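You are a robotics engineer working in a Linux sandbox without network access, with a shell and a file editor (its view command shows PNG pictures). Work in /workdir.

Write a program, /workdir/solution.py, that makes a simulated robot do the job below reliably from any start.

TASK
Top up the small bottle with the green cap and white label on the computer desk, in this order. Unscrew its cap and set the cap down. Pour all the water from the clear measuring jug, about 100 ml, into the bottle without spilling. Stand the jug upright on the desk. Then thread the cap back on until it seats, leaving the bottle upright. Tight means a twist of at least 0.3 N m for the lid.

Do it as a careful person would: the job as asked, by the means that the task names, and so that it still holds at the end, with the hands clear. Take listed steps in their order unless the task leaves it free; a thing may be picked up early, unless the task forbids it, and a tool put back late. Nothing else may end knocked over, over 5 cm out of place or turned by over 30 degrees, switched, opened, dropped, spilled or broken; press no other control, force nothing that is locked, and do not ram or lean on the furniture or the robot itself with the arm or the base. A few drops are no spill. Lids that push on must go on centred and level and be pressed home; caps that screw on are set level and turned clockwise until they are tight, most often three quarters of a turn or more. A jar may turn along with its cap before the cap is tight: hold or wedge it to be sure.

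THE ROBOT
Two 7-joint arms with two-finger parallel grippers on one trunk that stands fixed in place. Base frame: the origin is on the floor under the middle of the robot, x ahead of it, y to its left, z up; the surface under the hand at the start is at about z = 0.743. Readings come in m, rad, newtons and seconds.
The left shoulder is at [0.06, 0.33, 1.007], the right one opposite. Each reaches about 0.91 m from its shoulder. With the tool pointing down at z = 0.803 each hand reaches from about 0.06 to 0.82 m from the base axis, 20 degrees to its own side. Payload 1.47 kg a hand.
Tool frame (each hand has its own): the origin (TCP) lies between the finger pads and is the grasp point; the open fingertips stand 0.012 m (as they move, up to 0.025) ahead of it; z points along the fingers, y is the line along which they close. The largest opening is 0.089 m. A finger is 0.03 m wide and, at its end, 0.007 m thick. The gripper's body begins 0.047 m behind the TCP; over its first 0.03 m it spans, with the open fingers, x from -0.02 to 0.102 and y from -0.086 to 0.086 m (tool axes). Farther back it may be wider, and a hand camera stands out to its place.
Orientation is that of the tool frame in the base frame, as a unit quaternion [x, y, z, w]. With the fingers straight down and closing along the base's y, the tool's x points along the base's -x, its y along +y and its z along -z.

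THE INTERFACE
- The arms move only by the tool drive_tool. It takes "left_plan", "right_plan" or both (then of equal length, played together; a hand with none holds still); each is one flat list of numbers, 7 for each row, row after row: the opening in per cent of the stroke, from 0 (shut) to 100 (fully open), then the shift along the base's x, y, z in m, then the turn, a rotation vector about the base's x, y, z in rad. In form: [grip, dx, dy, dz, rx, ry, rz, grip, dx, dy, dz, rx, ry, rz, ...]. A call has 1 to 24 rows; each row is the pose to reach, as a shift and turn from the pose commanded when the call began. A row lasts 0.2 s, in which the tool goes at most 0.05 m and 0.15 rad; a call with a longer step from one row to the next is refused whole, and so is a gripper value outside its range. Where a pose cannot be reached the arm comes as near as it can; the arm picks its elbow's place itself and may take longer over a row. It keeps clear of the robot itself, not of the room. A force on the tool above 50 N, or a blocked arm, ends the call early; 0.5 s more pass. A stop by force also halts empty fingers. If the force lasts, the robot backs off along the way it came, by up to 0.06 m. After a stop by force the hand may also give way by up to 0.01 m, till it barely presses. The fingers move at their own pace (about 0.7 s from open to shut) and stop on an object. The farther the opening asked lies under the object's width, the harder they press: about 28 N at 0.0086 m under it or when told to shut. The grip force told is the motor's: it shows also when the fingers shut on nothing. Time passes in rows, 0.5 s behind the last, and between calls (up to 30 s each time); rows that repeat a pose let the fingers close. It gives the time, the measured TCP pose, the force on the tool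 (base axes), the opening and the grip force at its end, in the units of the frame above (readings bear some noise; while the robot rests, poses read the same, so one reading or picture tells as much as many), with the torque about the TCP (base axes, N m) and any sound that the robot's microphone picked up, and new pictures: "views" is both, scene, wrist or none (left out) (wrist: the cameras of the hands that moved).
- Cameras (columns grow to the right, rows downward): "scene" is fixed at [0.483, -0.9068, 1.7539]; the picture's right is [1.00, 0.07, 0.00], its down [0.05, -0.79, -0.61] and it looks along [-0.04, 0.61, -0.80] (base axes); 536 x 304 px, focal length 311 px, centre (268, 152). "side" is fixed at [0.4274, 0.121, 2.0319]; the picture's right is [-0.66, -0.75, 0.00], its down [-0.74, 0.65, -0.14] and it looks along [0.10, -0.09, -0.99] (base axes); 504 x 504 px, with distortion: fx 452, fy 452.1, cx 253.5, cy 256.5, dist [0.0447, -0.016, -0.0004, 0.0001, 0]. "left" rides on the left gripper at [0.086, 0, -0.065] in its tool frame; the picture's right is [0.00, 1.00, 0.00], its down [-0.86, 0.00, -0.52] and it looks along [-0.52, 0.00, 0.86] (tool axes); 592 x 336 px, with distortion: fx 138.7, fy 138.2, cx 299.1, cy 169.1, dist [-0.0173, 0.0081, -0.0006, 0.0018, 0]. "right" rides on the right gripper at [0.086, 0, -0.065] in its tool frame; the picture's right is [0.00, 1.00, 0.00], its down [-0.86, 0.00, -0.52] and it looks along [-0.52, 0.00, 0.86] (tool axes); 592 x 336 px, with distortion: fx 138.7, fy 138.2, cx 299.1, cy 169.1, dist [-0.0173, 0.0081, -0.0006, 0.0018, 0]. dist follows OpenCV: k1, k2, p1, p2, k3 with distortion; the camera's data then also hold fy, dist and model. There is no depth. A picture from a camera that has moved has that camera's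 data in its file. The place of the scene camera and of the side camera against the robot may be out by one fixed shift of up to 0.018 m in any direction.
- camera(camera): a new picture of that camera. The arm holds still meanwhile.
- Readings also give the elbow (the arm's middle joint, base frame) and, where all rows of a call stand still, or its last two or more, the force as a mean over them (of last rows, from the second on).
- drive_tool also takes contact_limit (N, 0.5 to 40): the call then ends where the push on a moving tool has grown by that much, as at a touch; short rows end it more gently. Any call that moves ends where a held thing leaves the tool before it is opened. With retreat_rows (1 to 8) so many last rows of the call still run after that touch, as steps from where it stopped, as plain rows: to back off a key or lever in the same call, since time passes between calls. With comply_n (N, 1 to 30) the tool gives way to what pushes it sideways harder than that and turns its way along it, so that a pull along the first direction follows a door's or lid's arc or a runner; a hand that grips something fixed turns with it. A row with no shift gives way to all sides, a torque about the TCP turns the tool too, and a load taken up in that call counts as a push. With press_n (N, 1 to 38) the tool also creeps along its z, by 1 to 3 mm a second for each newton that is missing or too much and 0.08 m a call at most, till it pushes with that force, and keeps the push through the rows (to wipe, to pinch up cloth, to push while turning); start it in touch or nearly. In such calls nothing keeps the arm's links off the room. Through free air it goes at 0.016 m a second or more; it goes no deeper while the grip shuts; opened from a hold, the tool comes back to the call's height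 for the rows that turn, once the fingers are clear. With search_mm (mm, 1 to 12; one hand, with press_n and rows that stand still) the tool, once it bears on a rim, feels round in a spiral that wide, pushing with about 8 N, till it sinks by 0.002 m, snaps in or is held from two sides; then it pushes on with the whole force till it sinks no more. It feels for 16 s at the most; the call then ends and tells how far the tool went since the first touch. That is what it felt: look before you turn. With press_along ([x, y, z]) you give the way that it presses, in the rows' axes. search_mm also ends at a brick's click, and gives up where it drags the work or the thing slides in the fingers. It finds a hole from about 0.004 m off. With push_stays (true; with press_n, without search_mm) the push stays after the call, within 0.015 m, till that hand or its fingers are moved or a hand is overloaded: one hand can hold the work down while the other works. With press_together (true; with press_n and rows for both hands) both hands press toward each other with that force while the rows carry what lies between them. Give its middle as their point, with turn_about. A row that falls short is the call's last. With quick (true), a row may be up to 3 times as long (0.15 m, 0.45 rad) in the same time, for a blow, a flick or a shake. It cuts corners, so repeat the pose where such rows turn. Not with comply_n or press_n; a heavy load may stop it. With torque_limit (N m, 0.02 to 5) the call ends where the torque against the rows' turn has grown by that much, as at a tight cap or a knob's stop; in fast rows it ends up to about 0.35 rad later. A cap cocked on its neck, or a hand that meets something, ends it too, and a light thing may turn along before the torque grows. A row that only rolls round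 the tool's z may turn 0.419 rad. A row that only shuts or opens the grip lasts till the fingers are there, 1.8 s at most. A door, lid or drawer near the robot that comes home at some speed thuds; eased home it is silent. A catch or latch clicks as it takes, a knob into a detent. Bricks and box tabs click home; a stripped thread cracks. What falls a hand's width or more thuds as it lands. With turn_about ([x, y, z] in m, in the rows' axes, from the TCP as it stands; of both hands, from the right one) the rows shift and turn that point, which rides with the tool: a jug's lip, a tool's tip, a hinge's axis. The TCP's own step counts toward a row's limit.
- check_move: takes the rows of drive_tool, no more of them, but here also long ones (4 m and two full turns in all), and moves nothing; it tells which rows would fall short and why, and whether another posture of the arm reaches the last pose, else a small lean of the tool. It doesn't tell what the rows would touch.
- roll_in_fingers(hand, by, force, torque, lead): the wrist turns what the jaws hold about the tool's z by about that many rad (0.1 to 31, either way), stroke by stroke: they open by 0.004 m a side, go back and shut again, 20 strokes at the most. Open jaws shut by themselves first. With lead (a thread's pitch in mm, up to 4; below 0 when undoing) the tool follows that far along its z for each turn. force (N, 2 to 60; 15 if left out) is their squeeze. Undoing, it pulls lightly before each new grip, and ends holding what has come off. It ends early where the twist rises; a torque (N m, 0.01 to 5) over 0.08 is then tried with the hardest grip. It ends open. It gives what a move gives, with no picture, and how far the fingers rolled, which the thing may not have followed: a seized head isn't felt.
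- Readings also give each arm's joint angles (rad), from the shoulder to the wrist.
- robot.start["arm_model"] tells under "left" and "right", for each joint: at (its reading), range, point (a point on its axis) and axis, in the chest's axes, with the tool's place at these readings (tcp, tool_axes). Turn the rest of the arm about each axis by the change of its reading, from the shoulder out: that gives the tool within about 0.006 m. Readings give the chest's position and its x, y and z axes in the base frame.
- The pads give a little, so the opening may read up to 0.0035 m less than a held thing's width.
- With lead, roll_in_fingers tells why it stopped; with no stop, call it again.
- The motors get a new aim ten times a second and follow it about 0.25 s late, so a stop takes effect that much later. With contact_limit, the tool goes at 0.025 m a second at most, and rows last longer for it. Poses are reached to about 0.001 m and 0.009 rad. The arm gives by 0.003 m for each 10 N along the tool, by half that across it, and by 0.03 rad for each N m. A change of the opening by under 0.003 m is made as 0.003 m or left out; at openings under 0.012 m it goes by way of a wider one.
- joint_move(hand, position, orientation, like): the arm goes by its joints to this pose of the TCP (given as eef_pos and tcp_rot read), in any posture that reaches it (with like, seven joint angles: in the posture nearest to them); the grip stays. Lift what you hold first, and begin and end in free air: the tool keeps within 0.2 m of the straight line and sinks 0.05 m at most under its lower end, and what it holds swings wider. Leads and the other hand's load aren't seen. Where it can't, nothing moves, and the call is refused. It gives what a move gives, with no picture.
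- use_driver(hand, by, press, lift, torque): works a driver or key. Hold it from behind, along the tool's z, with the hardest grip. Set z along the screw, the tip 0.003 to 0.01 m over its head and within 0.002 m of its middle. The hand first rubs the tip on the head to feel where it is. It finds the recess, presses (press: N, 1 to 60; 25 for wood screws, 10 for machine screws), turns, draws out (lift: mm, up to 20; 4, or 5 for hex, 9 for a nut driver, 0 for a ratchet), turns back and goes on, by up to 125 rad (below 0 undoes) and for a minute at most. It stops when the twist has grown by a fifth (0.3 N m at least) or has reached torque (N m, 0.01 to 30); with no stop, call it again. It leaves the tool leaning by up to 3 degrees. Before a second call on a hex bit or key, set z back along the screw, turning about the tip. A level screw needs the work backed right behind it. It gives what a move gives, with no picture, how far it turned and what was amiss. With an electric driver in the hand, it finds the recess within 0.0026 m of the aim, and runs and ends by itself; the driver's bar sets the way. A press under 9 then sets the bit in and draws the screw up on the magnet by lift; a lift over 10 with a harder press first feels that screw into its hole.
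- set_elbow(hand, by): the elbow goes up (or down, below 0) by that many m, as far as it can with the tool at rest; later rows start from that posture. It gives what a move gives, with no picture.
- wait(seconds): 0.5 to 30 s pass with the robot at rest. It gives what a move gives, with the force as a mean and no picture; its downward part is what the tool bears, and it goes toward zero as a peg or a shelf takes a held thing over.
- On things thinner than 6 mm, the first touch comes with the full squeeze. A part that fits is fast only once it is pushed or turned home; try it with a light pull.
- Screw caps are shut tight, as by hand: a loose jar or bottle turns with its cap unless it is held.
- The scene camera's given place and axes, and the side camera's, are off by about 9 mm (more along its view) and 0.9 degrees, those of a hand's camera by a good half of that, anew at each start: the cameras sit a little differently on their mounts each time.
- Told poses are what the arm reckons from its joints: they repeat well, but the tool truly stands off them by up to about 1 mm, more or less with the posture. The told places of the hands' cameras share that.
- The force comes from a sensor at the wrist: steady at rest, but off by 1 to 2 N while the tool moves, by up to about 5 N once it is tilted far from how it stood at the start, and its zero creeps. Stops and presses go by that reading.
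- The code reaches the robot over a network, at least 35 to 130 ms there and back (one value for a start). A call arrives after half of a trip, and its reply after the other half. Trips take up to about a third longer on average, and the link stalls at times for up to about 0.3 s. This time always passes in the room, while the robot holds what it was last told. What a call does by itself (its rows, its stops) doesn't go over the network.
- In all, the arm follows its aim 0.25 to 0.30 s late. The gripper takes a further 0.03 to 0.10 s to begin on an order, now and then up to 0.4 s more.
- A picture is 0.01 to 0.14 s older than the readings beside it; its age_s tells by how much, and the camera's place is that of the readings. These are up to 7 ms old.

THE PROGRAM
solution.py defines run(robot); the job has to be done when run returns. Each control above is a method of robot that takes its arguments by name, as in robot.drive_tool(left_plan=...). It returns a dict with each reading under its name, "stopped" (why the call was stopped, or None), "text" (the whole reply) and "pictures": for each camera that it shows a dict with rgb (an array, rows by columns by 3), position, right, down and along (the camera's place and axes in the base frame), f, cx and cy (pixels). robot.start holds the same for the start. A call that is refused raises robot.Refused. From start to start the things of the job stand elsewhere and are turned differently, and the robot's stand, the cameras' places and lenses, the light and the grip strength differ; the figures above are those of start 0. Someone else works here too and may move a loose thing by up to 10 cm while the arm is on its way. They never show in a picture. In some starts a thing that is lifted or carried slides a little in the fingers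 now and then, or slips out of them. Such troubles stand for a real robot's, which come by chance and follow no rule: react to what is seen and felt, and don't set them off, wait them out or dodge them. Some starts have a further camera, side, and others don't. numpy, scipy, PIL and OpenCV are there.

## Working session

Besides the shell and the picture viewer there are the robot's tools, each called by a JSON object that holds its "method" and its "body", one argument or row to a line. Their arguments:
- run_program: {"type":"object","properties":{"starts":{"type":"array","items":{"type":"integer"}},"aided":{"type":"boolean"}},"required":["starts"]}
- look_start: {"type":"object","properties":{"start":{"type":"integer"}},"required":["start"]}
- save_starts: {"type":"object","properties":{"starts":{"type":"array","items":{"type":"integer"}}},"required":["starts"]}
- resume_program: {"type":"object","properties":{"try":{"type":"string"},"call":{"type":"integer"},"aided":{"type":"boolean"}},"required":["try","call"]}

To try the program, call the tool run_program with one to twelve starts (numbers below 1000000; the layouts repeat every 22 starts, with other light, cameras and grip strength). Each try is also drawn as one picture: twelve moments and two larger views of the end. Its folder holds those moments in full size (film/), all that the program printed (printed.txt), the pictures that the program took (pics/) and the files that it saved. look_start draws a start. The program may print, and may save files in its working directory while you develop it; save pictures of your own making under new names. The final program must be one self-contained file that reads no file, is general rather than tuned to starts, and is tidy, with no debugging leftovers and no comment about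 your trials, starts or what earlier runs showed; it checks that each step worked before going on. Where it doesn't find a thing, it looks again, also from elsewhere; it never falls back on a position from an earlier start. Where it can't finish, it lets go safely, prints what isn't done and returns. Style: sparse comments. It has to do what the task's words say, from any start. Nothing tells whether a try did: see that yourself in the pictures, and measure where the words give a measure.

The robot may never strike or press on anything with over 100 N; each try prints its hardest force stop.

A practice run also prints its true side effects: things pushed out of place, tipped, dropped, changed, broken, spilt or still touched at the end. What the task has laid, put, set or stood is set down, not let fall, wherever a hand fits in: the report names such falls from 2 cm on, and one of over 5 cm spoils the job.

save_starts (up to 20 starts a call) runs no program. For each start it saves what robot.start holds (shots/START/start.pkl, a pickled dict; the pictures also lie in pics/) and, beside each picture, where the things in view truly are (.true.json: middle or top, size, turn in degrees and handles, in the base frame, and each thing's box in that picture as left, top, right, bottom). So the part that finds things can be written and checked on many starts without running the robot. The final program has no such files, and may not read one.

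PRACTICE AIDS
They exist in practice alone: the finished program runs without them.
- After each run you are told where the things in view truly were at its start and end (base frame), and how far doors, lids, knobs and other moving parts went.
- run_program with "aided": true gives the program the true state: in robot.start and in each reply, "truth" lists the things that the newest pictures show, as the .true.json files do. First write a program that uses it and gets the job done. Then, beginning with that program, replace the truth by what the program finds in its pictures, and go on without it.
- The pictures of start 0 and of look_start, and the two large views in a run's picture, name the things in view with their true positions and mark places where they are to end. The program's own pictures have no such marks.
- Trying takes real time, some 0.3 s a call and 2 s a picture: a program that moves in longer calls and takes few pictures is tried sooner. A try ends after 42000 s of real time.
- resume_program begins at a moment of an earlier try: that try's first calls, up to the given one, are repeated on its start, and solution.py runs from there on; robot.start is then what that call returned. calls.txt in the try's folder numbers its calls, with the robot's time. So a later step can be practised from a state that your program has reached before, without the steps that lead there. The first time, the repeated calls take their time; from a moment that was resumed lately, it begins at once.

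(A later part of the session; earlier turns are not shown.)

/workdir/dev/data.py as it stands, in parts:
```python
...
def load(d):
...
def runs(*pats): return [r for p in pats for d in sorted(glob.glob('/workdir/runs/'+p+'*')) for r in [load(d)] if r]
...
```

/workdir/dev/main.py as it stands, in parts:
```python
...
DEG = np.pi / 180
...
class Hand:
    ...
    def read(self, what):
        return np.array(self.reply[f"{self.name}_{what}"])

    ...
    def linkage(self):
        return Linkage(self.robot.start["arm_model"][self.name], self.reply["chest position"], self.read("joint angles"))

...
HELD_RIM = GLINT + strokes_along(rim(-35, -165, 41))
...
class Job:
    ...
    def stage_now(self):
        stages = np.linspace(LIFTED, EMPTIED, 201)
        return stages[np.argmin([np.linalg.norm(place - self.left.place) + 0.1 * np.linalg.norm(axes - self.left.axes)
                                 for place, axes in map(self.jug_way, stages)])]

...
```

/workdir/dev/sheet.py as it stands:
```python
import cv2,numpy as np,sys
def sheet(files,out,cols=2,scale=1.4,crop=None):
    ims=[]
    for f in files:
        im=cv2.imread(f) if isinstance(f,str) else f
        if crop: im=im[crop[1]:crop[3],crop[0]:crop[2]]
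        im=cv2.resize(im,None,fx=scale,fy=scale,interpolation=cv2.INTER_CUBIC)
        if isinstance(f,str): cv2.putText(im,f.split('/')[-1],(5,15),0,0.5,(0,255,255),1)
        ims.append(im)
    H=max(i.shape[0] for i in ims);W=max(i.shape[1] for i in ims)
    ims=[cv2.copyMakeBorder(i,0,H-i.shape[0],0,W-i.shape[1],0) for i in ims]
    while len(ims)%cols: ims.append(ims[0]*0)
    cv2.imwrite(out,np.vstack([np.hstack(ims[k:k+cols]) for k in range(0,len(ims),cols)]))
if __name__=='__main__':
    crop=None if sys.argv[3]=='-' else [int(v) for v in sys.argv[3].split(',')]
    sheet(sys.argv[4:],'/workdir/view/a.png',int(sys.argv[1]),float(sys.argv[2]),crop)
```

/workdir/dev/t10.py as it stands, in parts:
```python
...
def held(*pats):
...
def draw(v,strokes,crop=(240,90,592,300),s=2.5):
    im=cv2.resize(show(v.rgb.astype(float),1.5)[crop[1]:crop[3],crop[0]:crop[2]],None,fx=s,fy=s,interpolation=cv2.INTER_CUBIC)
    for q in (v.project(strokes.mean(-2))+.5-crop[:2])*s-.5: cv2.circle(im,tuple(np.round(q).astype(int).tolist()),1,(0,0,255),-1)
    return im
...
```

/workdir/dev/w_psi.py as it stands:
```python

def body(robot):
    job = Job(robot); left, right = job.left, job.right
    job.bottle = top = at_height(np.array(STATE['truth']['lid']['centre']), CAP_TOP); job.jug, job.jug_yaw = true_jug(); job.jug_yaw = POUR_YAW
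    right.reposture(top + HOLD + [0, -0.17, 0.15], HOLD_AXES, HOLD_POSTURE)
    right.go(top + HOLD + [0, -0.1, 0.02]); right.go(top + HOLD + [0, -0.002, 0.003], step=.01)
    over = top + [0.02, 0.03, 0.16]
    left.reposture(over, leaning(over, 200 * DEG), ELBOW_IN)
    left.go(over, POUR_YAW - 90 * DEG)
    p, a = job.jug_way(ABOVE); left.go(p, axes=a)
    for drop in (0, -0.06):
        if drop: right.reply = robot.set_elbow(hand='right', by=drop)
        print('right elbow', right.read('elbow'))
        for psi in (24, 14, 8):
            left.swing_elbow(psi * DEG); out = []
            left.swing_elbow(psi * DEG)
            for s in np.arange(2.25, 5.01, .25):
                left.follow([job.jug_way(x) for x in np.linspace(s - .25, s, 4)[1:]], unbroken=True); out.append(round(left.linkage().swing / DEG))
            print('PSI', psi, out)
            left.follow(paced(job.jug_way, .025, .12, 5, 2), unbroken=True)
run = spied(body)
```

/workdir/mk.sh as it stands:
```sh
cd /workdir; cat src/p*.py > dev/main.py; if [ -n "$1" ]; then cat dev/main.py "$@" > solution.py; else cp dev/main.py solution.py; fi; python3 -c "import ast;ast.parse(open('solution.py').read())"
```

{"method": "run_program", "body": {
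  "starts": [69,70,71,72,73,74,75,77,78,84,85,87]
}}

```text
start 69: the program ran to its end; ended at 243 s after 129 calls; force stops 0; side effects: none; picture: runs/022_start69/film.png
truly, at the start (base frame, m): vitamin bottle middle [0.45, -0.071, 0.804], turned 26.0 degrees; measuring jug middle [0.45, 0.113, 0.815], turned 147.0 degrees; desk top top [0.67, -0.14, 0.743], turned 0.0 degrees; lid middle [0.45, -0.071, 0.859], turned 26.0 degrees; laptop lid middle [0.485, -0.345, 0.761], turned to -0.0 degrees (shut 0.0, open 112.0); laptop middle [0.488, -0.345, 0.749], turned -91.0 degrees; power bank middle [0.52, 0.28, 0.75], turned 70.0 degrees
truly, at the end (base frame, m): vitamin bottle middle [0.451, -0.071, 0.804], turned 25.0 degrees; measuring jug middle [0.449, 0.113, 0.815], turned 146.0 degrees; desk top top [0.67, -0.14, 0.743], turned 0.0 degrees; lid middle [0.451, -0.071, 0.859], turned 114.0 degrees; laptop lid middle [0.485, -0.345, 0.761], turned to -0.0 degrees (shut 0.0, open 112.0); laptop middle [0.488, -0.345, 0.749], turned -91.0 degrees; computer number pad 0 key middle [0.662, -0.212, 0.76], slid to -0.0 (shut 0.0, open 0.003); display cable plug middle [0.614, -0.367, 0.75], turned -91.0 degrees; computer number pad 1 key middle [0.683, -0.212, 0.76], slid to -0.0 (shut 0.0, open 0.003); computer number pad 2 key middle [0.683, -0.233, 0.76], slid to -0.0 (shut 0.0, open 0.003); computer number pad 3 key middle [0.684, -0.254, 0.76], slid to -0.0 (shut 0.0, open 0.003); computer enter key middle [0.682, -0.145, 0.76], slid to -0.0 (shut 0.0, open 0.003); computer number pad 4 key middle [0.704, -0.212, 0.76], slid to -0.0 (shut 0.0, open 0.003); computer number pad 5 key middle [0.704, -0.233, 0.76], slid to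 -0.0 (shut 0.0, open 0.003); computer m key middle [0.66, -0.073, 0.76], slid to -0.0 (shut 0.0, open 0.003); computer l key middle [0.681, -0.107, 0.76], slid to -0.0 (shut 0.0, open 0.003)
truly, parts that move: laptop lid turns from 0 (shut) to 112 (open) degrees: -0 at the start, -0 to -0 on the way, -0 at the end; computer number pad 0 key slides from 0 (shut) to 3 (open) mm: -0 at the start, -0 to -0 on the way, -0 at the end; computer number pad 2 key slides from 0 (shut) to 3 (open) mm: -0 at the start, -0 to -0 on the way, -0 at the end; computer number pad 3 key slides from 0 (shut) to 3 (open) mm: -0 at the start, -0 to -0 on the way, -0 at the end; computer number pad 1 key slides from 0 (shut) to 3 (open) mm: -0 at the start, -0 to -0 on the way, -0 at the end; computer enter key slides from 0 (shut) to 3 (open) mm: -0 at the start, -0 to -0 on the way, -0 at the end; computer number pad 5 key slides from 0 (shut) to 3 (open) mm: -0 at the start, -0 to -0 on the way, -0 at the end; computer number pad 6 key slides from 0 (shut) to 3 (open) mm: -0 at the start, -0 to -0 on the way, -0 at the end

start 70: the program ran to its end; ended at 228 s after 131 calls; force stops 0; side effects: none; picture: runs/022_start70/film.png
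truly, at the start (base frame, m): vitamin bottle middle [0.471, -0.034, 0.804], turned 80.0 degrees; measuring jug middle [0.493, 0.145, 0.815], turned 104.0 degrees; desk top top [0.67, -0.09, 0.743], turned 0.0 degrees; lid middle [0.471, -0.034, 0.859], turned 80.0 degrees
truly, at the end (base frame, m): vitamin bottle middle [0.471, -0.034, 0.804], turned 78.0 degrees; measuring jug middle [0.492, 0.144, 0.815], turned 102.0 degrees; desk top top [0.67, -0.09, 0.743], turned 0.0 degrees; lid middle [0.471, -0.034, 0.859], turned 169.0 degrees; laptop lid middle [0.485, -0.295, 0.761], turned to -0.0 degrees (shut 0.0, open 112.0); laptop middle [0.488, -0.295, 0.749], turned -91.0 degrees; computer number pad 0 key middle [0.662, -0.162, 0.76], slid to -0.0 (shut 0.0, open 0.003); display cable plug middle [0.614, -0.317, 0.75], turned -91.0 degrees; computer number pad 2 key middle [0.683, -0.183, 0.76], slid to -0.0 (shut 0.0, open 0.003); computer number pad 1 key middle [0.683, -0.162, 0.76], slid to -0.0 (shut 0.0, open 0.003); computer number pad 3 key middle [0.684, -0.204, 0.76], slid to -0.0 (shut 0.0, open 0.003); computer enter key middle [0.682, -0.095, 0.76], slid to -0.0 (shut 0.0, open 0.003); computer number pad 5 key middle [0.704, -0.183, 0.76], slid to -0.0 (shut 0.0, open 0.003); computer number pad 4 key middle [0.704, -0.162, 0.76], slid to -0.0 (shut 0.0, open 0.003); computer number pad 6 key middle [0.705, -0.204, 0.76], slid to -0.0 (shut 0.0, open 0.003); computer l key middle [0.681, -0.057, 0.76], slid to -0.0 (shut 0.0, open 0.003)
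truly, parts that move: laptop lid turns from 0 (shut) to 112 (open) degrees: -0 at the start, -0 to -0 on the way, -0 at the end; computer number pad 0 key slides from 0 (shut) to 3 (open) mm: -0 at the start, -0 to -0 on the way, -0 at the end; computer number pad 3 key slides from 0 (shut) to 3 (open) mm: -0 at the start, -0 to -0 on the way, -0 at the end; computer number pad 2 key slides from 0 (shut) to 3 (open) mm: -0 at the start, -0 to -0 on the way, -0 at the end; computer number pad 1 key slides from 0 (shut) to 3 (open) mm: -0 at the start, -0 to -0 on the way, -0 at the end; computer number pad 6 key slides from 0 (shut) to 3 (open) mm: -0 at the start, -0 to -0 on the way, -0 at the end; computer number pad 5 key slides from 0 (shut) to 3 (open) mm: -0 at the start, -0 to -0 on the way, -0 at the end; computer number pad 4 key slides from 0 (shut) to 3 (open) mm: -0 at the start, -0 to -0 on the way, -0 at the end

start 71: the program ran to its end; ended at 233 s after 131 calls; force stops 0; side effects: none; picture: runs/022_start71/film.png
truly, at the start (base frame, m): vitamin bottle middle [0.488, -0.039, 0.804], turned -39.0 degrees; measuring jug middle [0.488, 0.139, 0.815], turned 74.0 degrees; desk top top [0.67, -0.09, 0.743], turned 0.0 degrees; lid middle [0.488, -0.039, 0.859], turned -39.0 degrees; laptop lid middle [0.485, -0.295, 0.761], turned to -0.0 degrees (shut 0.0, open 112.0)
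truly, at the end (base frame, m): vitamin bottle middle [0.49, -0.039, 0.804], turned -42.0 degrees; measuring jug middle [0.488, 0.14, 0.815], turned 73.0 degrees; desk top top [0.67, -0.09, 0.743], turned 0.0 degrees; lid middle [0.49, -0.039, 0.859], turned 48.0 degrees; laptop lid middle [0.485, -0.295, 0.761], turned to -0.0 degrees (shut 0.0, open 112.0); laptop middle [0.488, -0.295, 0.749], turned -91.0 degrees; computer number pad 0 key middle [0.662, -0.162, 0.76], slid to -0.0 (shut 0.0, open 0.003); display cable plug middle [0.614, -0.317, 0.75], turned -91.0 degrees; computer number pad 2 key middle [0.683, -0.183, 0.76], slid to -0.0 (shut 0.0, open 0.003); computer number pad 3 key middle [0.684, -0.204, 0.76], slid to -0.0 (shut 0.0, open 0.003); computer number pad 1 key middle [0.683, -0.162, 0.76], slid to -0.0 (shut 0.0, open 0.003); computer enter key middle [0.682, -0.095, 0.76], slid to -0.0 (shut 0.0, open 0.003); computer number pad 5 key middle [0.704, -0.183, 0.76], slid to -0.0 (shut 0.0, open 0.003); computer number pad 6 key middle [0.705, -0.204, 0.76], slid to -0.0 (shut 0.0, open 0.003); computer number pad 4 key middle [0.704, -0.162, 0.76], slid to -0.0 (shut 0.0, open 0.003); computer l key middle [0.681, -0.057, 0.76], slid to -0.0 (shut 0.0, open 0.003)
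truly, parts that move: laptop lid turns from 0 (shut) to 112 (open) degrees: -0 at the start, -0 to -0 on the way, -0 at the end; computer number pad 0 key slides from 0 (shut) to 3 (open) mm: -0 at the start, -0 to -0 on the way, -0 at the end; computer number pad 3 key slides from 0 (shut) to 3 (open) mm: -0 at the start, -0 to -0 on the way, -0 at the end; computer number pad 2 key slides from 0 (shut) to 3 (open) mm: -0 at the start, -0 to -0 on the way, -0 at the end; computer number pad 1 key slides from 0 (shut) to 3 (open) mm: -0 at the start, -0 to -0 on the way, -0 at the end; computer number pad 6 key slides from 0 (shut) to 3 (open) mm: -0 at the start, -0 to -0 on the way, -0 at the end; computer number pad 5 key slides from 0 (shut) to 3 (open) mm: -0 at the start, -0 to -0 on the way, -0 at the end; computer number pad 4 key slides from 0 (shut) to 3 (open) mm: -0 at the start, -0 to -0 on the way, -0 at the end

start 72: the program ran to its end; ended at 230 s after 127 calls; force stops 0; side effects: none; picture: runs/022_start72/film.png
truly, at the start (base frame, m): vitamin bottle middle [0.505, -0.011, 0.804], turned 162.0 degrees; measuring jug middle [0.438, 0.156, 0.815], turned 113.0 degrees; desk top top [0.67, -0.09, 0.743], turned 0.0 degrees; lid middle [0.505, -0.011, 0.859], turned 162.0 degrees; laptop lid middle [0.485, -0.295, 0.761], turned to -0.0 degrees (shut 0.0, open 112.0); laptop middle [0.488, -0.295, 0.749], turned -91.0 degrees; power bank middle [0.52, 0.33, 0.75], turned 70.0 degrees
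truly, at the end (base frame, m): vitamin bottle middle [0.505, -0.011, 0.804], turned 162.0 degrees; measuring jug middle [0.438, 0.157, 0.815], turned 113.0 degrees; desk top top [0.67, -0.09, 0.743], turned 0.0 degrees; lid middle [0.505, -0.011, 0.859], turned -109.0 degrees; laptop lid middle [0.485, -0.295, 0.761], turned to -0.0 degrees (shut 0.0, open 112.0); laptop middle [0.488, -0.295, 0.749], turned -91.0 degrees; computer number pad 0 key middle [0.662, -0.162, 0.76], slid to -0.0 (shut 0.0, open 0.003); computer number pad 1 key middle [0.683, -0.162, 0.76], slid to -0.0 (shut 0.0, open 0.003); computer number pad 2 key middle [0.683, -0.183, 0.76], slid to -0.0 (shut 0.0, open 0.003); computer number pad 3 key middle [0.684, -0.204, 0.76], slid to -0.0 (shut 0.0, open 0.003); computer enter key middle [0.682, -0.095, 0.76], slid to -0.0 (shut 0.0, open 0.003); display cable plug middle [0.614, -0.317, 0.75], turned -91.0 degrees; computer number pad 4 key middle [0.704, -0.162, 0.76], slid to -0.0 (shut 0.0, open 0.003); computer number pad 5 key middle [0.704, -0.183, 0.76], slid to -0.0 (shut 0.0, open 0.003); computer l key middle [0.681, -0.057, 0.76], slid to -0.0 (shut 0.0, open 0.003); computer number pad 6 key middle [0.705, -0.204, 0.76], slid to -0.0 (shut 0.0, open 0.003)
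truly, parts that move: laptop lid turns from 0 (shut) to 112 (open) degrees: -0 at the start, -0 to -0 on the way, -0 at the end; computer number pad 0 key slides from 0 (shut) to 3 (open) mm: -0 at the start, -0 to -0 on the way, -0 at the end; computer number pad 2 key slides from 0 (shut) to 3 (open) mm: -0 at the start, -0 to -0 on the way, -0 at the end; computer number pad 3 key slides from 0 (shut) to 3 (open) mm: -0 at the start, -0 to -0 on the way, -0 at the end; computer number pad 1 key slides from 0 (shut) to 3 (open) mm: -0 at the start, -0 to -0 on the way, -0 at the end; computer number pad 5 key slides from 0 (shut) to 3 (open) mm: -0 at the start, -0 to -0 on the way, -0 at the end; computer number pad 6 key slides from 0 (shut) to 3 (open) mm: -0 at the start, -0 to -0 on the way, -0 at the end; computer enter key slides from 0 (shut) to 3 (open) mm: -0 at the start, -0 to -0 on the way, -0 at the end

start 73: the program ran to its end; ended at 230 s after 130 calls; force stops 0; side effects: none; picture: runs/022_start73/film.png
truly, at the start (base frame, m): vitamin bottle middle [0.486, -0.048, 0.804], turned -92.0 degrees; measuring jug middle [0.473, 0.1, 0.815], turned -145.0 degrees; desk top top [0.67, -0.14, 0.743], turned 0.0 degrees; lid middle [0.486, -0.048, 0.859], turned -92.0 degrees; power bank middle [0.52, 0.28, 0.75], turned 70.0 degrees
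truly, at the end (base frame, m): vitamin bottle middle [0.486, -0.048, 0.804], turned -92.0 degrees; measuring jug middle [0.472, 0.099, 0.815], turned -145.0 degrees; desk top top [0.67, -0.14, 0.743], turned 0.0 degrees; lid middle [0.486, -0.048, 0.859], turned -4.0 degrees; laptop lid middle [0.485, -0.345, 0.761], turned to -0.0 degrees (shut 0.0, open 112.0); laptop middle [0.488, -0.345, 0.749], turned -91.0 degrees; computer number pad 0 key middle [0.662, -0.212, 0.76], slid to -0.0 (shut 0.0, open 0.003); computer number pad 1 key middle [0.683, -0.212, 0.76], slid to -0.0 (shut 0.0, open 0.003); computer number pad 2 key middle [0.683, -0.233, 0.76], slid to -0.0 (shut 0.0, open 0.003); computer enter key middle [0.682, -0.145, 0.76], slid to -0.0 (shut 0.0, open 0.003); computer number pad 3 key middle [0.684, -0.254, 0.76], slid to -0.0 (shut 0.0, open 0.003); computer m key middle [0.66, -0.073, 0.76], slid to -0.0 (shut 0.0, open 0.003); computer l key middle [0.681, -0.107, 0.76], slid to -0.0 (shut 0.0, open 0.003); display cable plug middle [0.614, -0.367, 0.75], turned -91.0 degrees; computer number pad 4 key middle [0.704, -0.212, 0.76], slid to -0.0 (shut 0.0, open 0.003); computer keyboard middle [0.678, -0.1, 0.75], turned -89.0 degrees
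truly, parts that move: laptop lid turns from 0 (shut) to 112 (open) degrees: -0 at the start, -0 to -0 on the way, -0 at the end; computer number pad 0 key slides from 0 (shut) to 3 (open) mm: -0 at the start, -0 to -0 on the way, -0 at the end; computer number pad 2 key slides from 0 (shut) to 3 (open) mm: -0 at the start, -0 to -0 on the way, -0 at the end; computer number pad 1 key slides from 0 (shut) to 3 (open) mm: -0 at the start, -0 to -0 on the way, -0 at the end; computer number pad 3 key slides from 0 (shut) to 3 (open) mm: -0 at the start, -0 to -0 on the way, -0 at the end; computer enter key slides from 0 (shut) to 3 (open) mm: -0 at the start, -0 to -0 on the way, -0 at the end; computer number pad 5 key slides from 0 (shut) to 3 (open) mm: -0 at the start, -0 to -0 on the way, -0 at the end; computer number pad 4 key slides from 0 (shut) to 3 (open) mm: -0 at the start, -0 to -0 on the way, -0 at the end

start 74: the program ran to its end; ended at 233 s after 133 calls; force stops 0; side effects: none; picture: runs/022_start74/film.png
truly, at the start (base frame, m): vitamin bottle middle [0.403, 0.017, 0.804], turned -102.0 degrees; measuring jug middle [0.453, 0.144, 0.815], turned -7.0 degrees; desk top top [0.67, -0.09, 0.743], turned 0.0 degrees; lid middle [0.403, 0.017, 0.859], turned -102.0 degrees
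truly, at the end (base frame, m): vitamin bottle middle [0.403, 0.016, 0.804], turned -104.0 degrees; measuring jug middle [0.454, 0.144, 0.815], turned -6.0 degrees; desk top top [0.67, -0.09, 0.743], turned 0.0 degrees; lid middle [0.403, 0.016, 0.859], turned -14.0 degrees; laptop lid middle [0.485, -0.295, 0.761], turned to -0.0 degrees (shut 0.0, open 112.0); laptop middle [0.488, -0.295, 0.749], turned -91.0 degrees; computer number pad 0 key middle [0.662, -0.162, 0.76], slid to -0.0 (shut 0.0, open 0.003); computer m key middle [0.66, -0.023, 0.76], slid to -0.0 (shut 0.0, open 0.003); computer space key middle [0.635, 0.024, 0.76], slid to -0.0 (shut 0.0, open 0.003); computer enter key middle [0.682, -0.095, 0.76], slid to -0.0 (shut 0.0, open 0.003); computer number pad 1 key middle [0.683, -0.162, 0.76], slid to -0.0 (shut 0.0, open 0.003); display cable plug middle [0.614, -0.317, 0.75], turned -91.0 degrees; computer number pad 2 key middle [0.683, -0.183, 0.76], slid to -0.0 (shut 0.0, open 0.003); computer n key middle [0.659, -0.003, 0.76], slid to -0.0 (shut 0.0, open 0.003); computer l key middle [0.681, -0.057, 0.76], slid to -0.0 (shut 0.0, open 0.003); computer number pad 3 key middle [0.684, -0.204, 0.76], slid to -0.0 (shut 0.0, open 0.003)
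truly, parts that move: laptop lid turns from 0 (shut) to 112 (open) degrees: -0 at the start, -0 to -0 on the way, -0 at the end; computer number pad 0 key slides from 0 (shut) to 3 (open) mm: -0 at the start, -0 to -0 on the way, -0 at the end; computer number pad 1 key slides from 0 (shut) to 3 (open) mm: -0 at the start, -0 to -0 on the way, -0 at the end; computer number pad 2 key slides from 0 (shut) to 3 (open) mm: -0 at the start, -0 to -0 on the way, -0 at the end; computer number pad 3 key slides from 0 (shut) to 3 (open) mm: -0 at the start, -0 to -0 on the way, -0 at the end; computer enter key slides from 0 (shut) to 3 (open) mm: -0 at the start, -0 to -0 on the way, -0 at the end; computer m key slides from 0 (shut) to 3 (open) mm: -0 at the start, -0 to -0 on the way, -0 at the end; computer space key slides from 0 (shut) to 3 (open) mm: -0 at the start, -0 to -0 on the way, -0 at the end

start 75: the program ran to its end; ended at 244 s after 134 calls; force stops 0; side effects: none; picture: runs/022_start75/film.png
truly, at the start (base frame, m): vitamin bottle middle [0.405, -0.02, 0.804], turned -13.0 degrees; measuring jug middle [0.392, 0.124, 0.815], turned 3.0 degrees; desk top top [0.62, -0.09, 0.743], turned 0.0 degrees; lid middle [0.405, -0.02, 0.859], turned -13.0 degrees; laptop lid middle [0.435, -0.295, 0.761], turned to -0.0 degrees (shut 0.0, open 112.0); monitor screen middle [0.802, -0.15, 1.054], turned to 8.0 degrees (shut -4.0, open 14.0); laptop middle [0.438, -0.295, 0.749], turned -91.0 degrees
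truly, at the end (base frame, m): vitamin bottle middle [0.405, -0.021, 0.804], turned -15.0 degrees; measuring jug middle [0.392, 0.123, 0.815], turned 1.0 degrees; desk top top [0.62, -0.09, 0.743], turned 0.0 degrees; lid middle [0.405, -0.021, 0.859], turned 70.0 degrees; laptop lid middle [0.435, -0.295, 0.761], turned to -0.0 degrees (shut 0.0, open 112.0); laptop middle [0.438, -0.295, 0.749], turned -91.0 degrees; computer number pad 0 key middle [0.612, -0.162, 0.76], slid to -0.0 (shut 0.0, open 0.003); display cable plug middle [0.564, -0.317, 0.75], turned -91.0 degrees; computer number pad 1 key middle [0.633, -0.162, 0.76], slid to -0.0 (shut 0.0, open 0.003); computer number pad 2 key middle [0.633, -0.183, 0.76], slid to -0.0 (shut 0.0, open 0.003); computer number pad 3 key middle [0.634, -0.204, 0.76], slid to -0.0 (shut 0.0, open 0.003); computer enter key middle [0.632, -0.095, 0.76], slid to -0.0 (shut 0.0, open 0.003); computer number pad 4 key middle [0.654, -0.162, 0.76], slid to -0.0 (shut 0.0, open 0.003); computer number pad 5 key middle [0.654, -0.183, 0.76], slid to -0.0 (shut 0.0, open 0.003); computer m key middle [0.61, -0.023, 0.76], slid to -0.0 (shut 0.0, open 0.003); computer l key middle [0.631, -0.057, 0.76], slid to -0.0 (shut 0.0, open 0.003)
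truly, parts that move: laptop lid turns from 0 (shut) to 112 (open) degrees: -0 at the start, -0 to -0 on the way, -0 at the end; monitor screen turns from -4 (shut) to 14 (open) degrees: 8 at the start, 8 to 8 on the way, 8 at the end; computer number pad 0 key slides from 0 (shut) to 3 (open) mm: -0 at the start, -0 to -0 on the way, -0 at the end; computer number pad 2 key slides from 0 (shut) to 3 (open) mm: -0 at the start, -0 to -0 on the way, -0 at the end; computer number pad 3 key slides from 0 (shut) to 3 (open) mm: -0 at the start, -0 to -0 on the way, -0 at the end; computer number pad 1 key slides from 0 (shut) to 3 (open) mm: -0 at the start, -0 to -0 on the way, -0 at the end; computer enter key slides from 0 (shut) to 3 (open) mm: -0 at the start, -0 to -0 on the way, -0 at the end; computer number pad 5 key slides from 0 (shut) to 3 (open) mm: -0 at the start, -0 to -0 on the way, -0 at the end

start 77: the program ran to its end; ended at 240 s after 132 calls; force stops 0; side effects: none; picture: runs/022_start77/film.png
truly, at the start (base frame, m): vitamin bottle middle [0.416, -0.074, 0.804], turned 67.0 degrees; measuring jug middle [0.469, 0.119, 0.815], turned -173.0 degrees; desk top top [0.67, -0.14, 0.743], turned 0.0 degrees; lid middle [0.416, -0.074, 0.859], turned 67.0 degrees; power bank middle [0.52, 0.28, 0.75], turned 70.0 degrees
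truly, at the end (base frame, m): vitamin bottle middle [0.416, -0.074, 0.804], turned 66.0 degrees; measuring jug middle [0.469, 0.119, 0.815], turned -173.0 degrees; desk top top [0.67, -0.14, 0.743], turned 0.0 degrees; lid middle [0.416, -0.074, 0.859], turned 156.0 degrees; laptop lid middle [0.485, -0.345, 0.761], turned to -0.0 degrees (shut 0.0, open 112.0); laptop middle [0.488, -0.345, 0.749], turned -91.0 degrees; computer number pad 0 key middle [0.662, -0.212, 0.76], slid to -0.0 (shut 0.0, open 0.003); display cable plug middle [0.614, -0.367, 0.75], turned -91.0 degrees; computer number pad 1 key middle [0.683, -0.212, 0.76], slid to -0.0 (shut 0.0, open 0.003); computer number pad 2 key middle [0.683, -0.233, 0.76], slid to -0.0 (shut 0.0, open 0.003); computer number pad 3 key middle [0.684, -0.254, 0.76], slid to -0.0 (shut 0.0, open 0.003); computer enter key middle [0.682, -0.145, 0.76], slid to -0.0 (shut 0.0, open 0.003); computer m key middle [0.66, -0.073, 0.76], slid to -0.0 (shut 0.0, open 0.003); computer number pad 4 key middle [0.704, -0.212, 0.76], slid to -0.0 (shut 0.0, open 0.003); computer number pad 5 key middle [0.704, -0.233, 0.76], slid to -0.0 (shut 0.0, open 0.003); computer l key middle [0.681, -0.107, 0.76], slid to -0.0 (shut 0.0, open 0.003)
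truly, parts that move: laptop lid turns from 0 (shut) to 112 (open) degrees: -0 at the start, -0 to -0 on the way, -0 at the end; computer number pad 0 key slides from 0 (shut) to 3 (open) mm: -0 at the start, -0 to -0 on the way, -0 at the end; computer number pad 2 key slides from 0 (shut) to 3 (open) mm: -0 at the start, -0 to -0 on the way, -0 at the end; computer number pad 3 key slides from 0 (shut) to 3 (open) mm: -0 at the start, -0 to -0 on the way, -0 at the end; computer number pad 1 key slides from 0 (shut) to 3 (open) mm: -0 at the start, -0 to -0 on the way, -0 at the end; computer enter key slides from 0 (shut) to 3 (open) mm: -0 at the start, -0 to -0 on the way, -0 at the end; computer number pad 5 key slides from 0 (shut) to 3 (open) mm: -0 at the start, -0 to -0 on the way, -0 at the end; computer number pad 6 key slides from 0 (shut) to 3 (open) mm: -0 at the start, -0 to -0 on the way, -0 at the end

start 78: the program ran to its end; ended at 230 s after 133 calls; force stops 0; side effects: none; picture: runs/022_start78/film.png
truly, at the start (base frame, m): vitamin bottle middle [0.482, -0.124, 0.804], turned -85.0 degrees; measuring jug middle [0.548, 0.071, 0.815], turned 124.0 degrees; desk top top [0.72, -0.14, 0.743], turned 0.0 degrees; lid middle [0.482, -0.124, 0.859], turned -85.0 degrees; laptop lid middle [0.535, -0.345, 0.761], turned to -0.0 degrees (shut 0.0, open 112.0); laptop middle [0.538, -0.345, 0.749], turned -91.0 degrees
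truly, at the end (base frame, m): vitamin bottle middle [0.482, -0.124, 0.804], turned -86.0 degrees; measuring jug middle [0.548, 0.072, 0.815], turned 120.0 degrees; desk top top [0.72, -0.14, 0.743], turned 0.0 degrees; lid middle [0.482, -0.124, 0.859], turned 3.0 degrees; laptop lid middle [0.535, -0.345, 0.761], turned to -0.0 degrees (shut 0.0, open 112.0); laptop middle [0.538, -0.345, 0.749], turned -91.0 degrees; display cable plug middle [0.664, -0.367, 0.75], turned -91.0 degrees; computer number pad 0 key middle [0.712, -0.212, 0.76], slid to -0.0 (shut 0.0, open 0.003); computer number pad 3 key middle [0.734, -0.254, 0.76], slid to -0.0 (shut 0.0, open 0.003); computer number pad 2 key middle [0.733, -0.233, 0.76], slid to -0.0 (shut 0.0, open 0.003); computer number pad 1 key middle [0.733, -0.212, 0.76], slid to -0.0 (shut 0.0, open 0.003); computer number pad 6 key middle [0.755, -0.254, 0.76], slid to -0.0 (shut 0.0, open 0.003); computer number pad 5 key middle [0.754, -0.233, 0.76], slid to -0.0 (shut 0.0, open 0.003); computer number pad 4 key middle [0.754, -0.212, 0.76], slid to -0.0 (shut 0.0, open 0.003); computer enter key middle [0.732, -0.145, 0.76], slid to -0.0 (shut 0.0, open 0.003); microphone lead plug middle [0.605, -0.525, 0.75], turned -91.0 degrees
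truly, parts that move: laptop lid turns from 0 (shut) to 112 (open) degrees: -0 at the start, -0 to -0 on the way, -0 at the end; computer number pad 0 key slides from 0 (shut) to 3 (open) mm: -0 at the start, -0 to -0 on the way, -0 at the end; computer number pad 3 key slides from 0 (shut) to 3 (open) mm: -0 at the start, -0 to -0 on the way, -0 at the end; computer number pad 2 key slides from 0 (shut) to 3 (open) mm: -0 at the start, -0 to -0 on the way, -0 at the end; computer number pad 1 key slides from 0 (shut) to 3 (open) mm: -0 at the start, -0 to -0 on the way, -0 at the end; computer number pad 6 key slides from 0 (shut) to 3 (open) mm: -0 at the start, -0 to -0 on the way, -0 at the end; computer number pad 5 key slides from 0 (shut) to 3 (open) mm: -0 at the start, -0 to -0 on the way, -0 at the end; computer number pad 4 key slides from 0 (shut) to 3 (open) mm: -0 at the start, -0 to -0 on the way, -0 at the end

start 84: the program ran to its end; ended at 250 s after 133 calls; force stops 0; side effects: none; picture: runs/022_start84/film.png
truly, at the start (base frame, m): vitamin bottle middle [0.506, -0.125, 0.804], turned 100.0 degrees; measuring jug middle [0.467, 0.085, 0.815], turned -132.0 degrees; desk top top [0.67, -0.14, 0.743], turned 0.0 degrees; lid middle [0.506, -0.125, 0.859], turned 100.0 degrees; laptop lid middle [0.485, -0.345, 0.761], turned to -0.0 degrees (shut 0.0, open 112.0); laptop middle [0.488, -0.345, 0.749], turned -91.0 degrees
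truly, at the end (base frame, m): vitamin bottle middle [0.506, -0.126, 0.804], turned 100.0 degrees; measuring jug middle [0.466, 0.084, 0.815], turned -131.0 degrees; desk top top [0.67, -0.14, 0.743], turned 0.0 degrees; laptop lid middle [0.485, -0.345, 0.761], turned to -0.0 degrees (shut 0.0, open 112.0); lid middle [0.506, -0.126, 0.859], turned -172.0 degrees; laptop middle [0.488, -0.345, 0.749], turned -91.0 degrees; display cable plug middle [0.614, -0.367, 0.75], turned -91.0 degrees; computer number pad 0 key middle [0.662, -0.212, 0.76], slid to -0.0 (shut 0.0, open 0.003); computer number pad 3 key middle [0.684, -0.254, 0.76], slid to -0.0 (shut 0.0, open 0.003); computer number pad 2 key middle [0.683, -0.233, 0.76], slid to -0.0 (shut 0.0, open 0.003); computer number pad 1 key middle [0.683, -0.212, 0.76], slid to -0.0 (shut 0.0, open 0.003); computer number pad 6 key middle [0.705, -0.254, 0.76], slid to -0.0 (shut 0.0, open 0.003); computer number pad 5 key middle [0.704, -0.233, 0.76], slid to -0.0 (shut 0.0, open 0.003); computer number pad 4 key middle [0.704, -0.212, 0.76], slid to -0.0 (shut 0.0, open 0.003); computer enter key middle [0.682, -0.145, 0.76], slid to -0.0 (shut 0.0, open 0.003); computer number pad 9 key middle [0.726, -0.253, 0.76], slid to -0.0 (shut 0.0, open 0.003)
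truly, parts that move: laptop lid turns from 0 (shut) to 112 (open) degrees: -0 at the start, -0 to -0 on the way, -0 at the end; computer number pad 0 key slides from 0 (shut) to 3 (open) mm: -0 at the start, -0 to -0 on the way, -0 at the end; computer number pad 3 key slides from 0 (shut) to 3 (open) mm: -0 at the start, -0 to -0 on the way, -0 at the end; computer number pad 2 key slides from 0 (shut) to 3 (open) mm: -0 at the start, -0 to -0 on the way, -0 at the end; computer number pad 1 key slides from 0 (shut) to 3 (open) mm: -0 at the start, -0 to -0 on the way, -0 at the end; computer number pad 6 key slides from 0 (shut) to 3 (open) mm: -0 at the start, -0 to -0 on the way, -0 at the end; computer number pad 5 key slides from 0 (shut) to 3 (open) mm: -0 at the start, -0 to -0 on the way, -0 at the end; computer number pad 4 key slides from 0 (shut) to 3 (open) mm: -0 at the start, -0 to -0 on the way, -0 at the end

start 85: the program ran to its end; ended at 229 s after 128 calls; force stops 0; side effects: none; picture: runs/022_start85/film.png
truly, at the start (base frame, m): vitamin bottle middle [0.641, -0.02, 0.804], turned 18.0 degrees; measuring jug middle [0.585, 0.129, 0.815], turned 93.0 degrees; desk top top [0.82, -0.09, 0.743], turned 0.0 degrees; lid middle [0.641, -0.02, 0.859], turned 18.0 degrees
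truly, at the end (base frame, m): vitamin bottle middle [0.641, -0.021, 0.804], turned 15.0 degrees; measuring jug middle [0.585, 0.129, 0.815], turned 93.0 degrees; desk top top [0.82, -0.09, 0.743], turned 0.0 degrees; lid middle [0.641, -0.021, 0.859], turned 101.0 degrees; laptop lid middle [0.635, -0.295, 0.761], turned to -0.0 degrees (shut 0.0, open 112.0); laptop middle [0.638, -0.295, 0.749], turned -91.0 degrees; computer number pad 0 key middle [0.812, -0.162, 0.76], slid to -0.0 (shut 0.0, open 0.003); computer number pad 1 key middle [0.833, -0.162, 0.76], slid to -0.0 (shut 0.0, open 0.003); computer number pad 2 key middle [0.833, -0.183, 0.76], slid to -0.0 (shut 0.0, open 0.003); computer number pad 3 key middle [0.834, -0.204, 0.76], slid to -0.0 (shut 0.0, open 0.003); display cable plug middle [0.764, -0.317, 0.75], turned -91.0 degrees; computer enter key middle [0.832, -0.095, 0.76], slid to -0.0 (shut 0.0, open 0.003); computer number pad 4 key middle [0.854, -0.162, 0.76], slid to -0.0 (shut 0.0, open 0.003); computer number pad 5 key middle [0.854, -0.183, 0.76], slid to -0.0 (shut 0.0, open 0.003); computer number pad 6 key middle [0.855, -0.204, 0.76], slid to -0.0 (shut 0.0, open 0.003); computer l key middle [0.831, -0.057, 0.76], slid to -0.0 (shut 0.0, open 0.003)
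truly, parts that move: laptop lid turns from 0 (shut) to 112 (open) degrees: -0 at the start, -0 to -0 on the way, -0 at the end; computer number pad 0 key slides from 0 (shut) to 3 (open) mm: -0 at the start, -0 to -0 on the way, -0 at the end; computer number pad 2 key slides from 0 (shut) to 3 (open) mm: -0 at the start, -0 to -0 on the way, -0 at the end; computer number pad 3 key slides from 0 (shut) to 3 (open) mm: -0 at the start, -0 to -0 on the way, -0 at the end; computer number pad 1 key slides from 0 (shut) to 3 (open) mm: -0 at the start, -0 to -0 on the way, -0 at the end; computer number pad 5 key slides from 0 (shut) to 3 (open) mm: -0 at the start, -0 to -0 on the way, -0 at the end; computer number pad 6 key slides from 0 (shut) to 3 (open) mm: -0 at the start, -0 to -0 on the way, -0 at the end; computer number pad 4 key slides from 0 (shut) to 3 (open) mm: -0 at the start, -0 to -0 on the way, -0 at the end

start 87: the program ran to its end; ended at 235 s after 133 calls; force stops 0; side effects: none; picture: runs/022_start87/film.png
truly, at the start (base frame, m): vitamin bottle middle [0.353, -0.03, 0.804], turned 103.0 degrees; measuring jug middle [0.424, 0.172, 0.815], turned -2.0 degrees; desk top top [0.62, -0.09, 0.743], turned 0.0 degrees; lid middle [0.353, -0.03, 0.859], turned 103.0 degrees; power bank middle [0.47, 0.33, 0.75], turned 70.0 degrees; computer space key middle [0.585, 0.024, 0.76], slid to -0.0 (shut 0.0, open 0.003); computer z key middle [0.607, 0.097, 0.76], slid to -0.0 (shut 0.0, open 0.003); computer x key middle [0.608, 0.077, 0.76], slid to -0.0 (shut 0.0, open 0.003); computer c key middle [0.608, 0.057, 0.76], slid to -0.0 (shut 0.0, open 0.003); computer v key middle [0.608, 0.037, 0.76], slid to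 -0.0 (shut 0.0, open 0.003); computer a key middle [0.628, 0.103, 0.76], slid to -0.0 (shut 0.0, open 0.003); computer s key middle [0.629, 0.083, 0.76], slid to -0.0 (shut 0.0, open 0.003); computer b key middle [0.609, 0.017, 0.76], slid to -0.0 (shut 0.0, open 0.003); computer d key middle [0.629, 0.063, 0.76], slid to -0.0 (shut 0.0, open 0.003)
truly, at the end (base frame, m): vitamin bottle middle [0.353, -0.03, 0.804], turned 103.0 degrees; measuring jug middle [0.425, 0.171, 0.815], turned -1.0 degrees; desk top top [0.62, -0.09, 0.743], turned 0.0 degrees; lid middle [0.353, -0.03, 0.859], turned -162.0 degrees; laptop lid middle [0.435, -0.295, 0.761], turned to -0.0 degrees (shut 0.0, open 112.0); laptop middle [0.438, -0.295, 0.749], turned -91.0 degrees; display cable plug middle [0.564, -0.317, 0.75], turned -91.0 degrees; computer number pad 0 key middle [0.612, -0.162, 0.76], slid to -0.0 (shut 0.0, open 0.003); computer number pad 2 key middle [0.633, -0.183, 0.76], slid to -0.0 (shut 0.0, open 0.003); computer number pad 1 key middle [0.633, -0.162, 0.76], slid to -0.0 (shut 0.0, open 0.003); computer number pad 3 key middle [0.634, -0.204, 0.76], slid to -0.0 (shut 0.0, open 0.003); computer enter key middle [0.632, -0.095, 0.76], slid to -0.0 (shut 0.0, open 0.003); computer m key middle [0.61, -0.023, 0.76], slid to -0.0 (shut 0.0, open 0.003); computer number pad 5 key middle [0.654, -0.183, 0.76], slid to -0.0 (shut 0.0, open 0.003); computer number pad 4 key middle [0.654, -0.162, 0.76], slid to -0.0 (shut 0.0, open 0.003); computer number pad 6 key middle [0.655, -0.204, 0.76], slid to -0.0 (shut 0.0, open 0.003)
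truly, parts that move: computer space key slides from 0 (shut) to 3 (open) mm: -0 at the start, -0 to -0 on the way, -0 at the end; computer z key slides from 0 (shut) to 3 (open) mm: -0 at the start, -0 to -0 on the way, -0 at the end; computer x key slides from 0 (shut) to 3 (open) mm: -0 at the start, -0 to -0 on the way, -0 at the end; computer c key slides from 0 (shut) to 3 (open) mm: -0 at the start, -0 to -0 on the way, -0 at the end; computer v key slides from 0 (shut) to 3 (open) mm: -0 at the start, -0 to -0 on the way, -0 at the end; computer a key slides from 0 (shut) to 3 (open) mm: -0 at the start, -0 to -0 on the way, -0 at the end; computer s key slides from 0 (shut) to 3 (open) mm: -0 at the start, -0 to -0 on the way, -0 at the end; computer b key slides from 0 (shut) to 3 (open) mm: -0 at the start, -0 to -0 on the way, -0 at the end
```

```bash
cd /workdir; cat > dev/sum.py <<'E'
from data import *
import sys
np.set_printoptions(precision=0)
for d in [d for p in sys.argv[1:] for d in sorted(glob.glob('/workdir/runs/'+p+'*'))]:
    N=[l['note'] for l in pickle.load(open(d+'/log.pkl','rb')) if 'note' in l];g=lambda k:[n[1:] for n in N if n[0].strip()==k]
    print(d.split('start')[1],'mk%.2f'%min([m[0] for m in g('marks')]+[9]),'lip',[round(np.linalg.norm(h[0])) for h in g('held jug')],'psi',[round(p[0]) for p in g('poured')],'w',[round(w[0]-w[1],1) for w in g('weights')],
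      'touch',[round(t[0][2]) for t in g('touch')],'hc',[(round(np.linalg.norm(h[0])),round(float(h[1]),1)) for h in g('held cap')],'srch',[round(np.linalg.norm(s[0][:2])) for s in g('searched')],'turn',round(sum(s[0] for s in g('screw'))),'tw',len(g('twist')),g('twist') and g('twist')[-1][0],
      'cross' if g('cross') else '',g('SLIP') or '',[str(x)[:150] for x in g('!!')][:3] or '',[l for l in open(d+'/printed.txt') if l.startswith(('Stopped','A hand'))] or '')
E
cd dev; python3 sum.py 022 | sed 's/, /,/g; s/  */ /g'
```

```text
69 mk0.51 lip [4,1,2,2,2] psi [39] w [1.0] touch [0,1] hc [(1,0.9)] srch [3] turn 262 tw 9 0.89 
70 mk0.43 lip [3,2,2,11,3,3] psi [55] w [1.0] touch [0,1] hc [(4,1.2)] srch [2] turn 262 tw 9 0.76 
71 mk0.52 lip [2,3,2,2,3] psi [48] w [1.3] touch [-1,1] hc [(2,1.3)] srch [1] turn 262 tw 9 0.76 
72 mk0.43 lip [1,3,1,1,0] psi [47] w [1.2] touch [-1,0] hc [(2,1.0)] srch [2] turn 261 tw 9 0.89 
73 mk0.46 lip [2,1,2,2,3] psi [45] w [1.4] touch [0,0] hc [(1,1.0)] srch [1] turn 262 tw 9 0.84 
74 mk0.69 lip [1,1,1,1,1] psi [31] w [1.0] touch [0,1] hc [(0,0.9)] srch [] turn 262 tw 9 0.73 
75 mk0.69 lip [1,2,12,2,2,1] psi [33] w [1.1] touch [-1,-1] hc [(1,1.0)] srch [] turn 263 tw 8 0.78 
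77 mk0.37 lip [1,1,1,1,1] psi [17] w [1.3] touch [0,1] hc [(2,0.9)] srch [1] turn 262 tw 10 1.07 
78 mk0.40 lip [0,8,1,1,1,13,2] psi [-2] w [1.0] touch [0,-1] hc [(1,0.8)] srch [] turn 261 tw 9 0.8 cross 
84 mk0.59 lip [2,2,2,2,2] psi [43] w [1.0] touch [0,1] hc [(0,0.7)] srch [0] turn 262 tw 9 0.9 
85 mk0.51 lip [4,1,2,1,3] psi [52] w [0.5] touch [-2,0] hc [(1,1.1)] srch [] turn 264 tw 9 0.98 
87 mk0.74 lip [1,2,2,2,1] psi [21] w [1.0] touch [0,1] hc [(2,1.2)] srch [] turn 262 tw 9 0.9 
```

```bash
cd /workdir/dev && cat > t32.py <<'E'
from t10 import *
ims=[]
for s in (85,74):
    H=held('022_start%d'%s)
    for h in (H[0],H[-1]): ims.append(draw(h['view'],HELD_RIM[:0],(270,80,450,190),2.2))
sheet(ims,'../view/a.png',2,1)
for r in runs('022'):
    print(r['name'][9:],[l['reply']['left_mean force'][2] for l in r['log'] if 'call' in l and 'left_mean force' in l['reply'] and l['tag'][:4] in('pour','stan')])
E
python3 t32.py; cd ..; sed 's/  */ /g' runs/022_start78/printed.txt | sed -n '/STEP pour/,/weights/p' | grep -E 'swing|carry|cross|STEP|!!|poured' | sed -E 's/^\[([0-9]+) [0-9.]+\] /\1:/; s/ \[.*//' | tr '\n' '|'
```

```text
69 [0.2, 0.27, 0.49, -2.48, -0.7, -1.45, -0.6, -0.25]
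70 [0.31, 0.33, 1.91, -2.42, -0.29, -1.41, -0.07, 0.24]
71 [-0.07, -0.05, 0.2, -2.86, -1.13, -1.54, -0.35, -0.07]
72 [0.14, 0.12, 0.32, -2.42, -0.4, -1.19, 0.03, 0.39]
73 [0.18, 0.18, 0.19, -2.69, -7.84, -1.33, -0.24, 0.0]
74 [-0.19, -0.18, -0.02, -2.88, -2.71, -1.89, -0.61, -0.3]
75 [0.16, 0.14, 0.28, -2.55, -1.59, -1.42, -0.07, 0.29]
77 [0.15, 0.17, 0.2, -2.46, 2.21, -1.18, 0.2, 0.46]
78 [0.37, 0.36, 0.63, -2.01, -1.33, -1.01, 0.19, 0.45]
84 [-0.21, -0.17, 0.02, -2.85, -1.75, -1.83, -0.25, 0.07]
85 [-0.05, -0.06, 0.07, -2.72, -1.84, -2.24, -0.67, -0.3]
87 [0.16, 0.14, 1.86, -2.65, -1.77, -1.61, -0.37, -0.06]
50:STEP pour the water|63:carry 25.8|67:carry 44.4|68:swing 44.4 11.0 18.8|70:carry 20.9|73:poured -1.55|73:STEP stand the emptied jug on the desk|74:carry -4.89|74:cross -4.89|76:swing 11.3 24.0 20.5|77:carry 16.1|78:swing 16.1 46.0 43.9|79:carry 30.0|80:swing 30.0 50.9 51.1|81:carry 29.3|82:carry 35.4|
```

View /workdir/view/a.png

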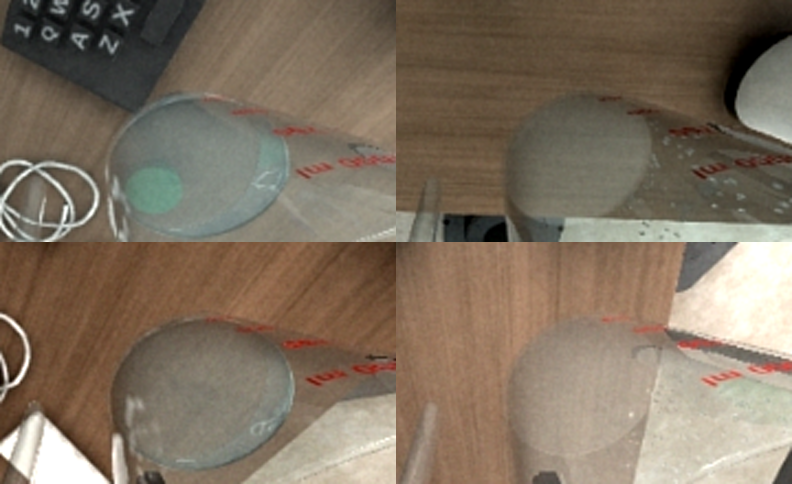

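```bash
cd /workdir && grep -h -o ".\{60\}left the tool.\{40\}" runs/*/printed.txt runs/*/calls.txt | head -2; grep -l "left the tool" runs/*/printed.txt | head -3; python3 - <<'E'
s=open('dev/w_psi.py').read()
s=s.replace("for drop in (0, -0.06):","for drop in (-0.05, -0.05):").replace("(24, 14, 8)","(14, 24)")
s=s.replace("""unbroken=True); out.append(round(left.linkage().swing / DEG))""","""unbroken=True) or out.append('X'); out.append(round(left.linkage().swing / DEG))
                if 'X' in out: break""").replace(".12, 5, 2)",".12, job.stage_now(), 2)")
open('dev/w_psi.py','w').write(s)
E
sh mk.sh dev/w_log.py dev/w_psi.py
```

```text
-176.0 0 -41.0 stopped in row 1 (left hand): the held thing left the tool; the commanded pose is now the measured
runs/014_start5/printed.txt
```

{"method": "run_program", "body": {
  "starts": [12],
  "aided": true
}}

```text
start 12: the program ran to its end; ended at 108 s after 81 calls; force stops 0; side effects: none; picture: runs/023_start12/film.png
truly, at the start (base frame, m): vitamin bottle middle [0.482, -0.124, 0.804], turned -85.0 degrees; measuring jug middle [0.548, 0.071, 0.815], turned 124.0 degrees; desk top top [0.72, -0.14, 0.743], turned 0.0 degrees; lid middle [0.482, -0.124, 0.859], turned -85.0 degrees; laptop lid middle [0.535, -0.345, 0.761], turned to -0.0 degrees (shut 0.0, open 112.0); laptop middle [0.538, -0.345, 0.749], turned -91.0 degrees; power bank middle [0.57, 0.28, 0.75], turned 70.0 degrees
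truly, at the end (base frame, m): vitamin bottle middle [0.482, -0.124, 0.804], turned -85.0 degrees; measuring jug middle [0.548, 0.071, 0.815], turned 124.0 degrees; desk top top [0.72, -0.14, 0.743], turned 0.0 degrees; lid middle [0.482, -0.124, 0.859], turned -85.0 degrees; laptop lid middle [0.535, -0.345, 0.761], turned to -0.0 degrees (shut 0.0, open 112.0); laptop middle [0.538, -0.345, 0.749], turned -91.0 degrees; computer space key middle [0.685, -0.026, 0.76], slid to -0.0 (shut 0.0, open 0.003); computer m key middle [0.71, -0.073, 0.76], slid to -0.0 (shut 0.0, open 0.003); computer n key middle [0.709, -0.053, 0.76], slid to -0.0 (shut 0.0, open 0.003); computer number pad 0 key middle [0.712, -0.212, 0.76], slid to -0.0 (shut 0.0, open 0.003); computer b key middle [0.709, -0.033, 0.76], slid to -0.0 (shut 0.0, open 0.003); computer enter key middle [0.732, -0.145, 0.76], slid to -0.0 (shut 0.0, open 0.003); computer l key middle [0.731, -0.107, 0.76], slid to -0.0 (shut 0.0, open 0.003); computer keyboard middle [0.728, -0.1, 0.75], turned -89.0 degrees; computer k key middle [0.731, -0.087, 0.76], slid to -0.0 (shut 0.0, open 0.003); computer v key middle [0.708, -0.013, 0.76], slid to -0.0 (shut 0.0, open 0.003)
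truly, parts that move: laptop lid turns from 0 (shut) to 112 (open) degrees: -0 at the start, -0 to -0 on the way, -0 at the end; computer number pad 0 key slides from 0 (shut) to 3 (open) mm: -0 at the start, -0 to -0 on the way, -0 at the end; computer number pad 3 key slides from 0 (shut) to 3 (open) mm: -0 at the start, -0 to -0 on the way, -0 at the end; computer number pad 2 key slides from 0 (shut) to 3 (open) mm: -0 at the start, -0 to -0 on the way, -0 at the end; computer number pad 1 key slides from 0 (shut) to 3 (open) mm: -0 at the start, -0 to -0 on the way, -0 at the end; computer number pad 6 key slides from 0 (shut) to 3 (open) mm: -0 at the start, -0 to -0 on the way, -0 at the end; computer number pad 5 key slides from 0 (shut) to 3 (open) mm: -0 at the start, -0 to -0 on the way, -0 at the end; computer number pad 4 key slides from 0 (shut) to 3 (open) mm: -0 at the start, -0 to -0 on the way, -0 at the end
```

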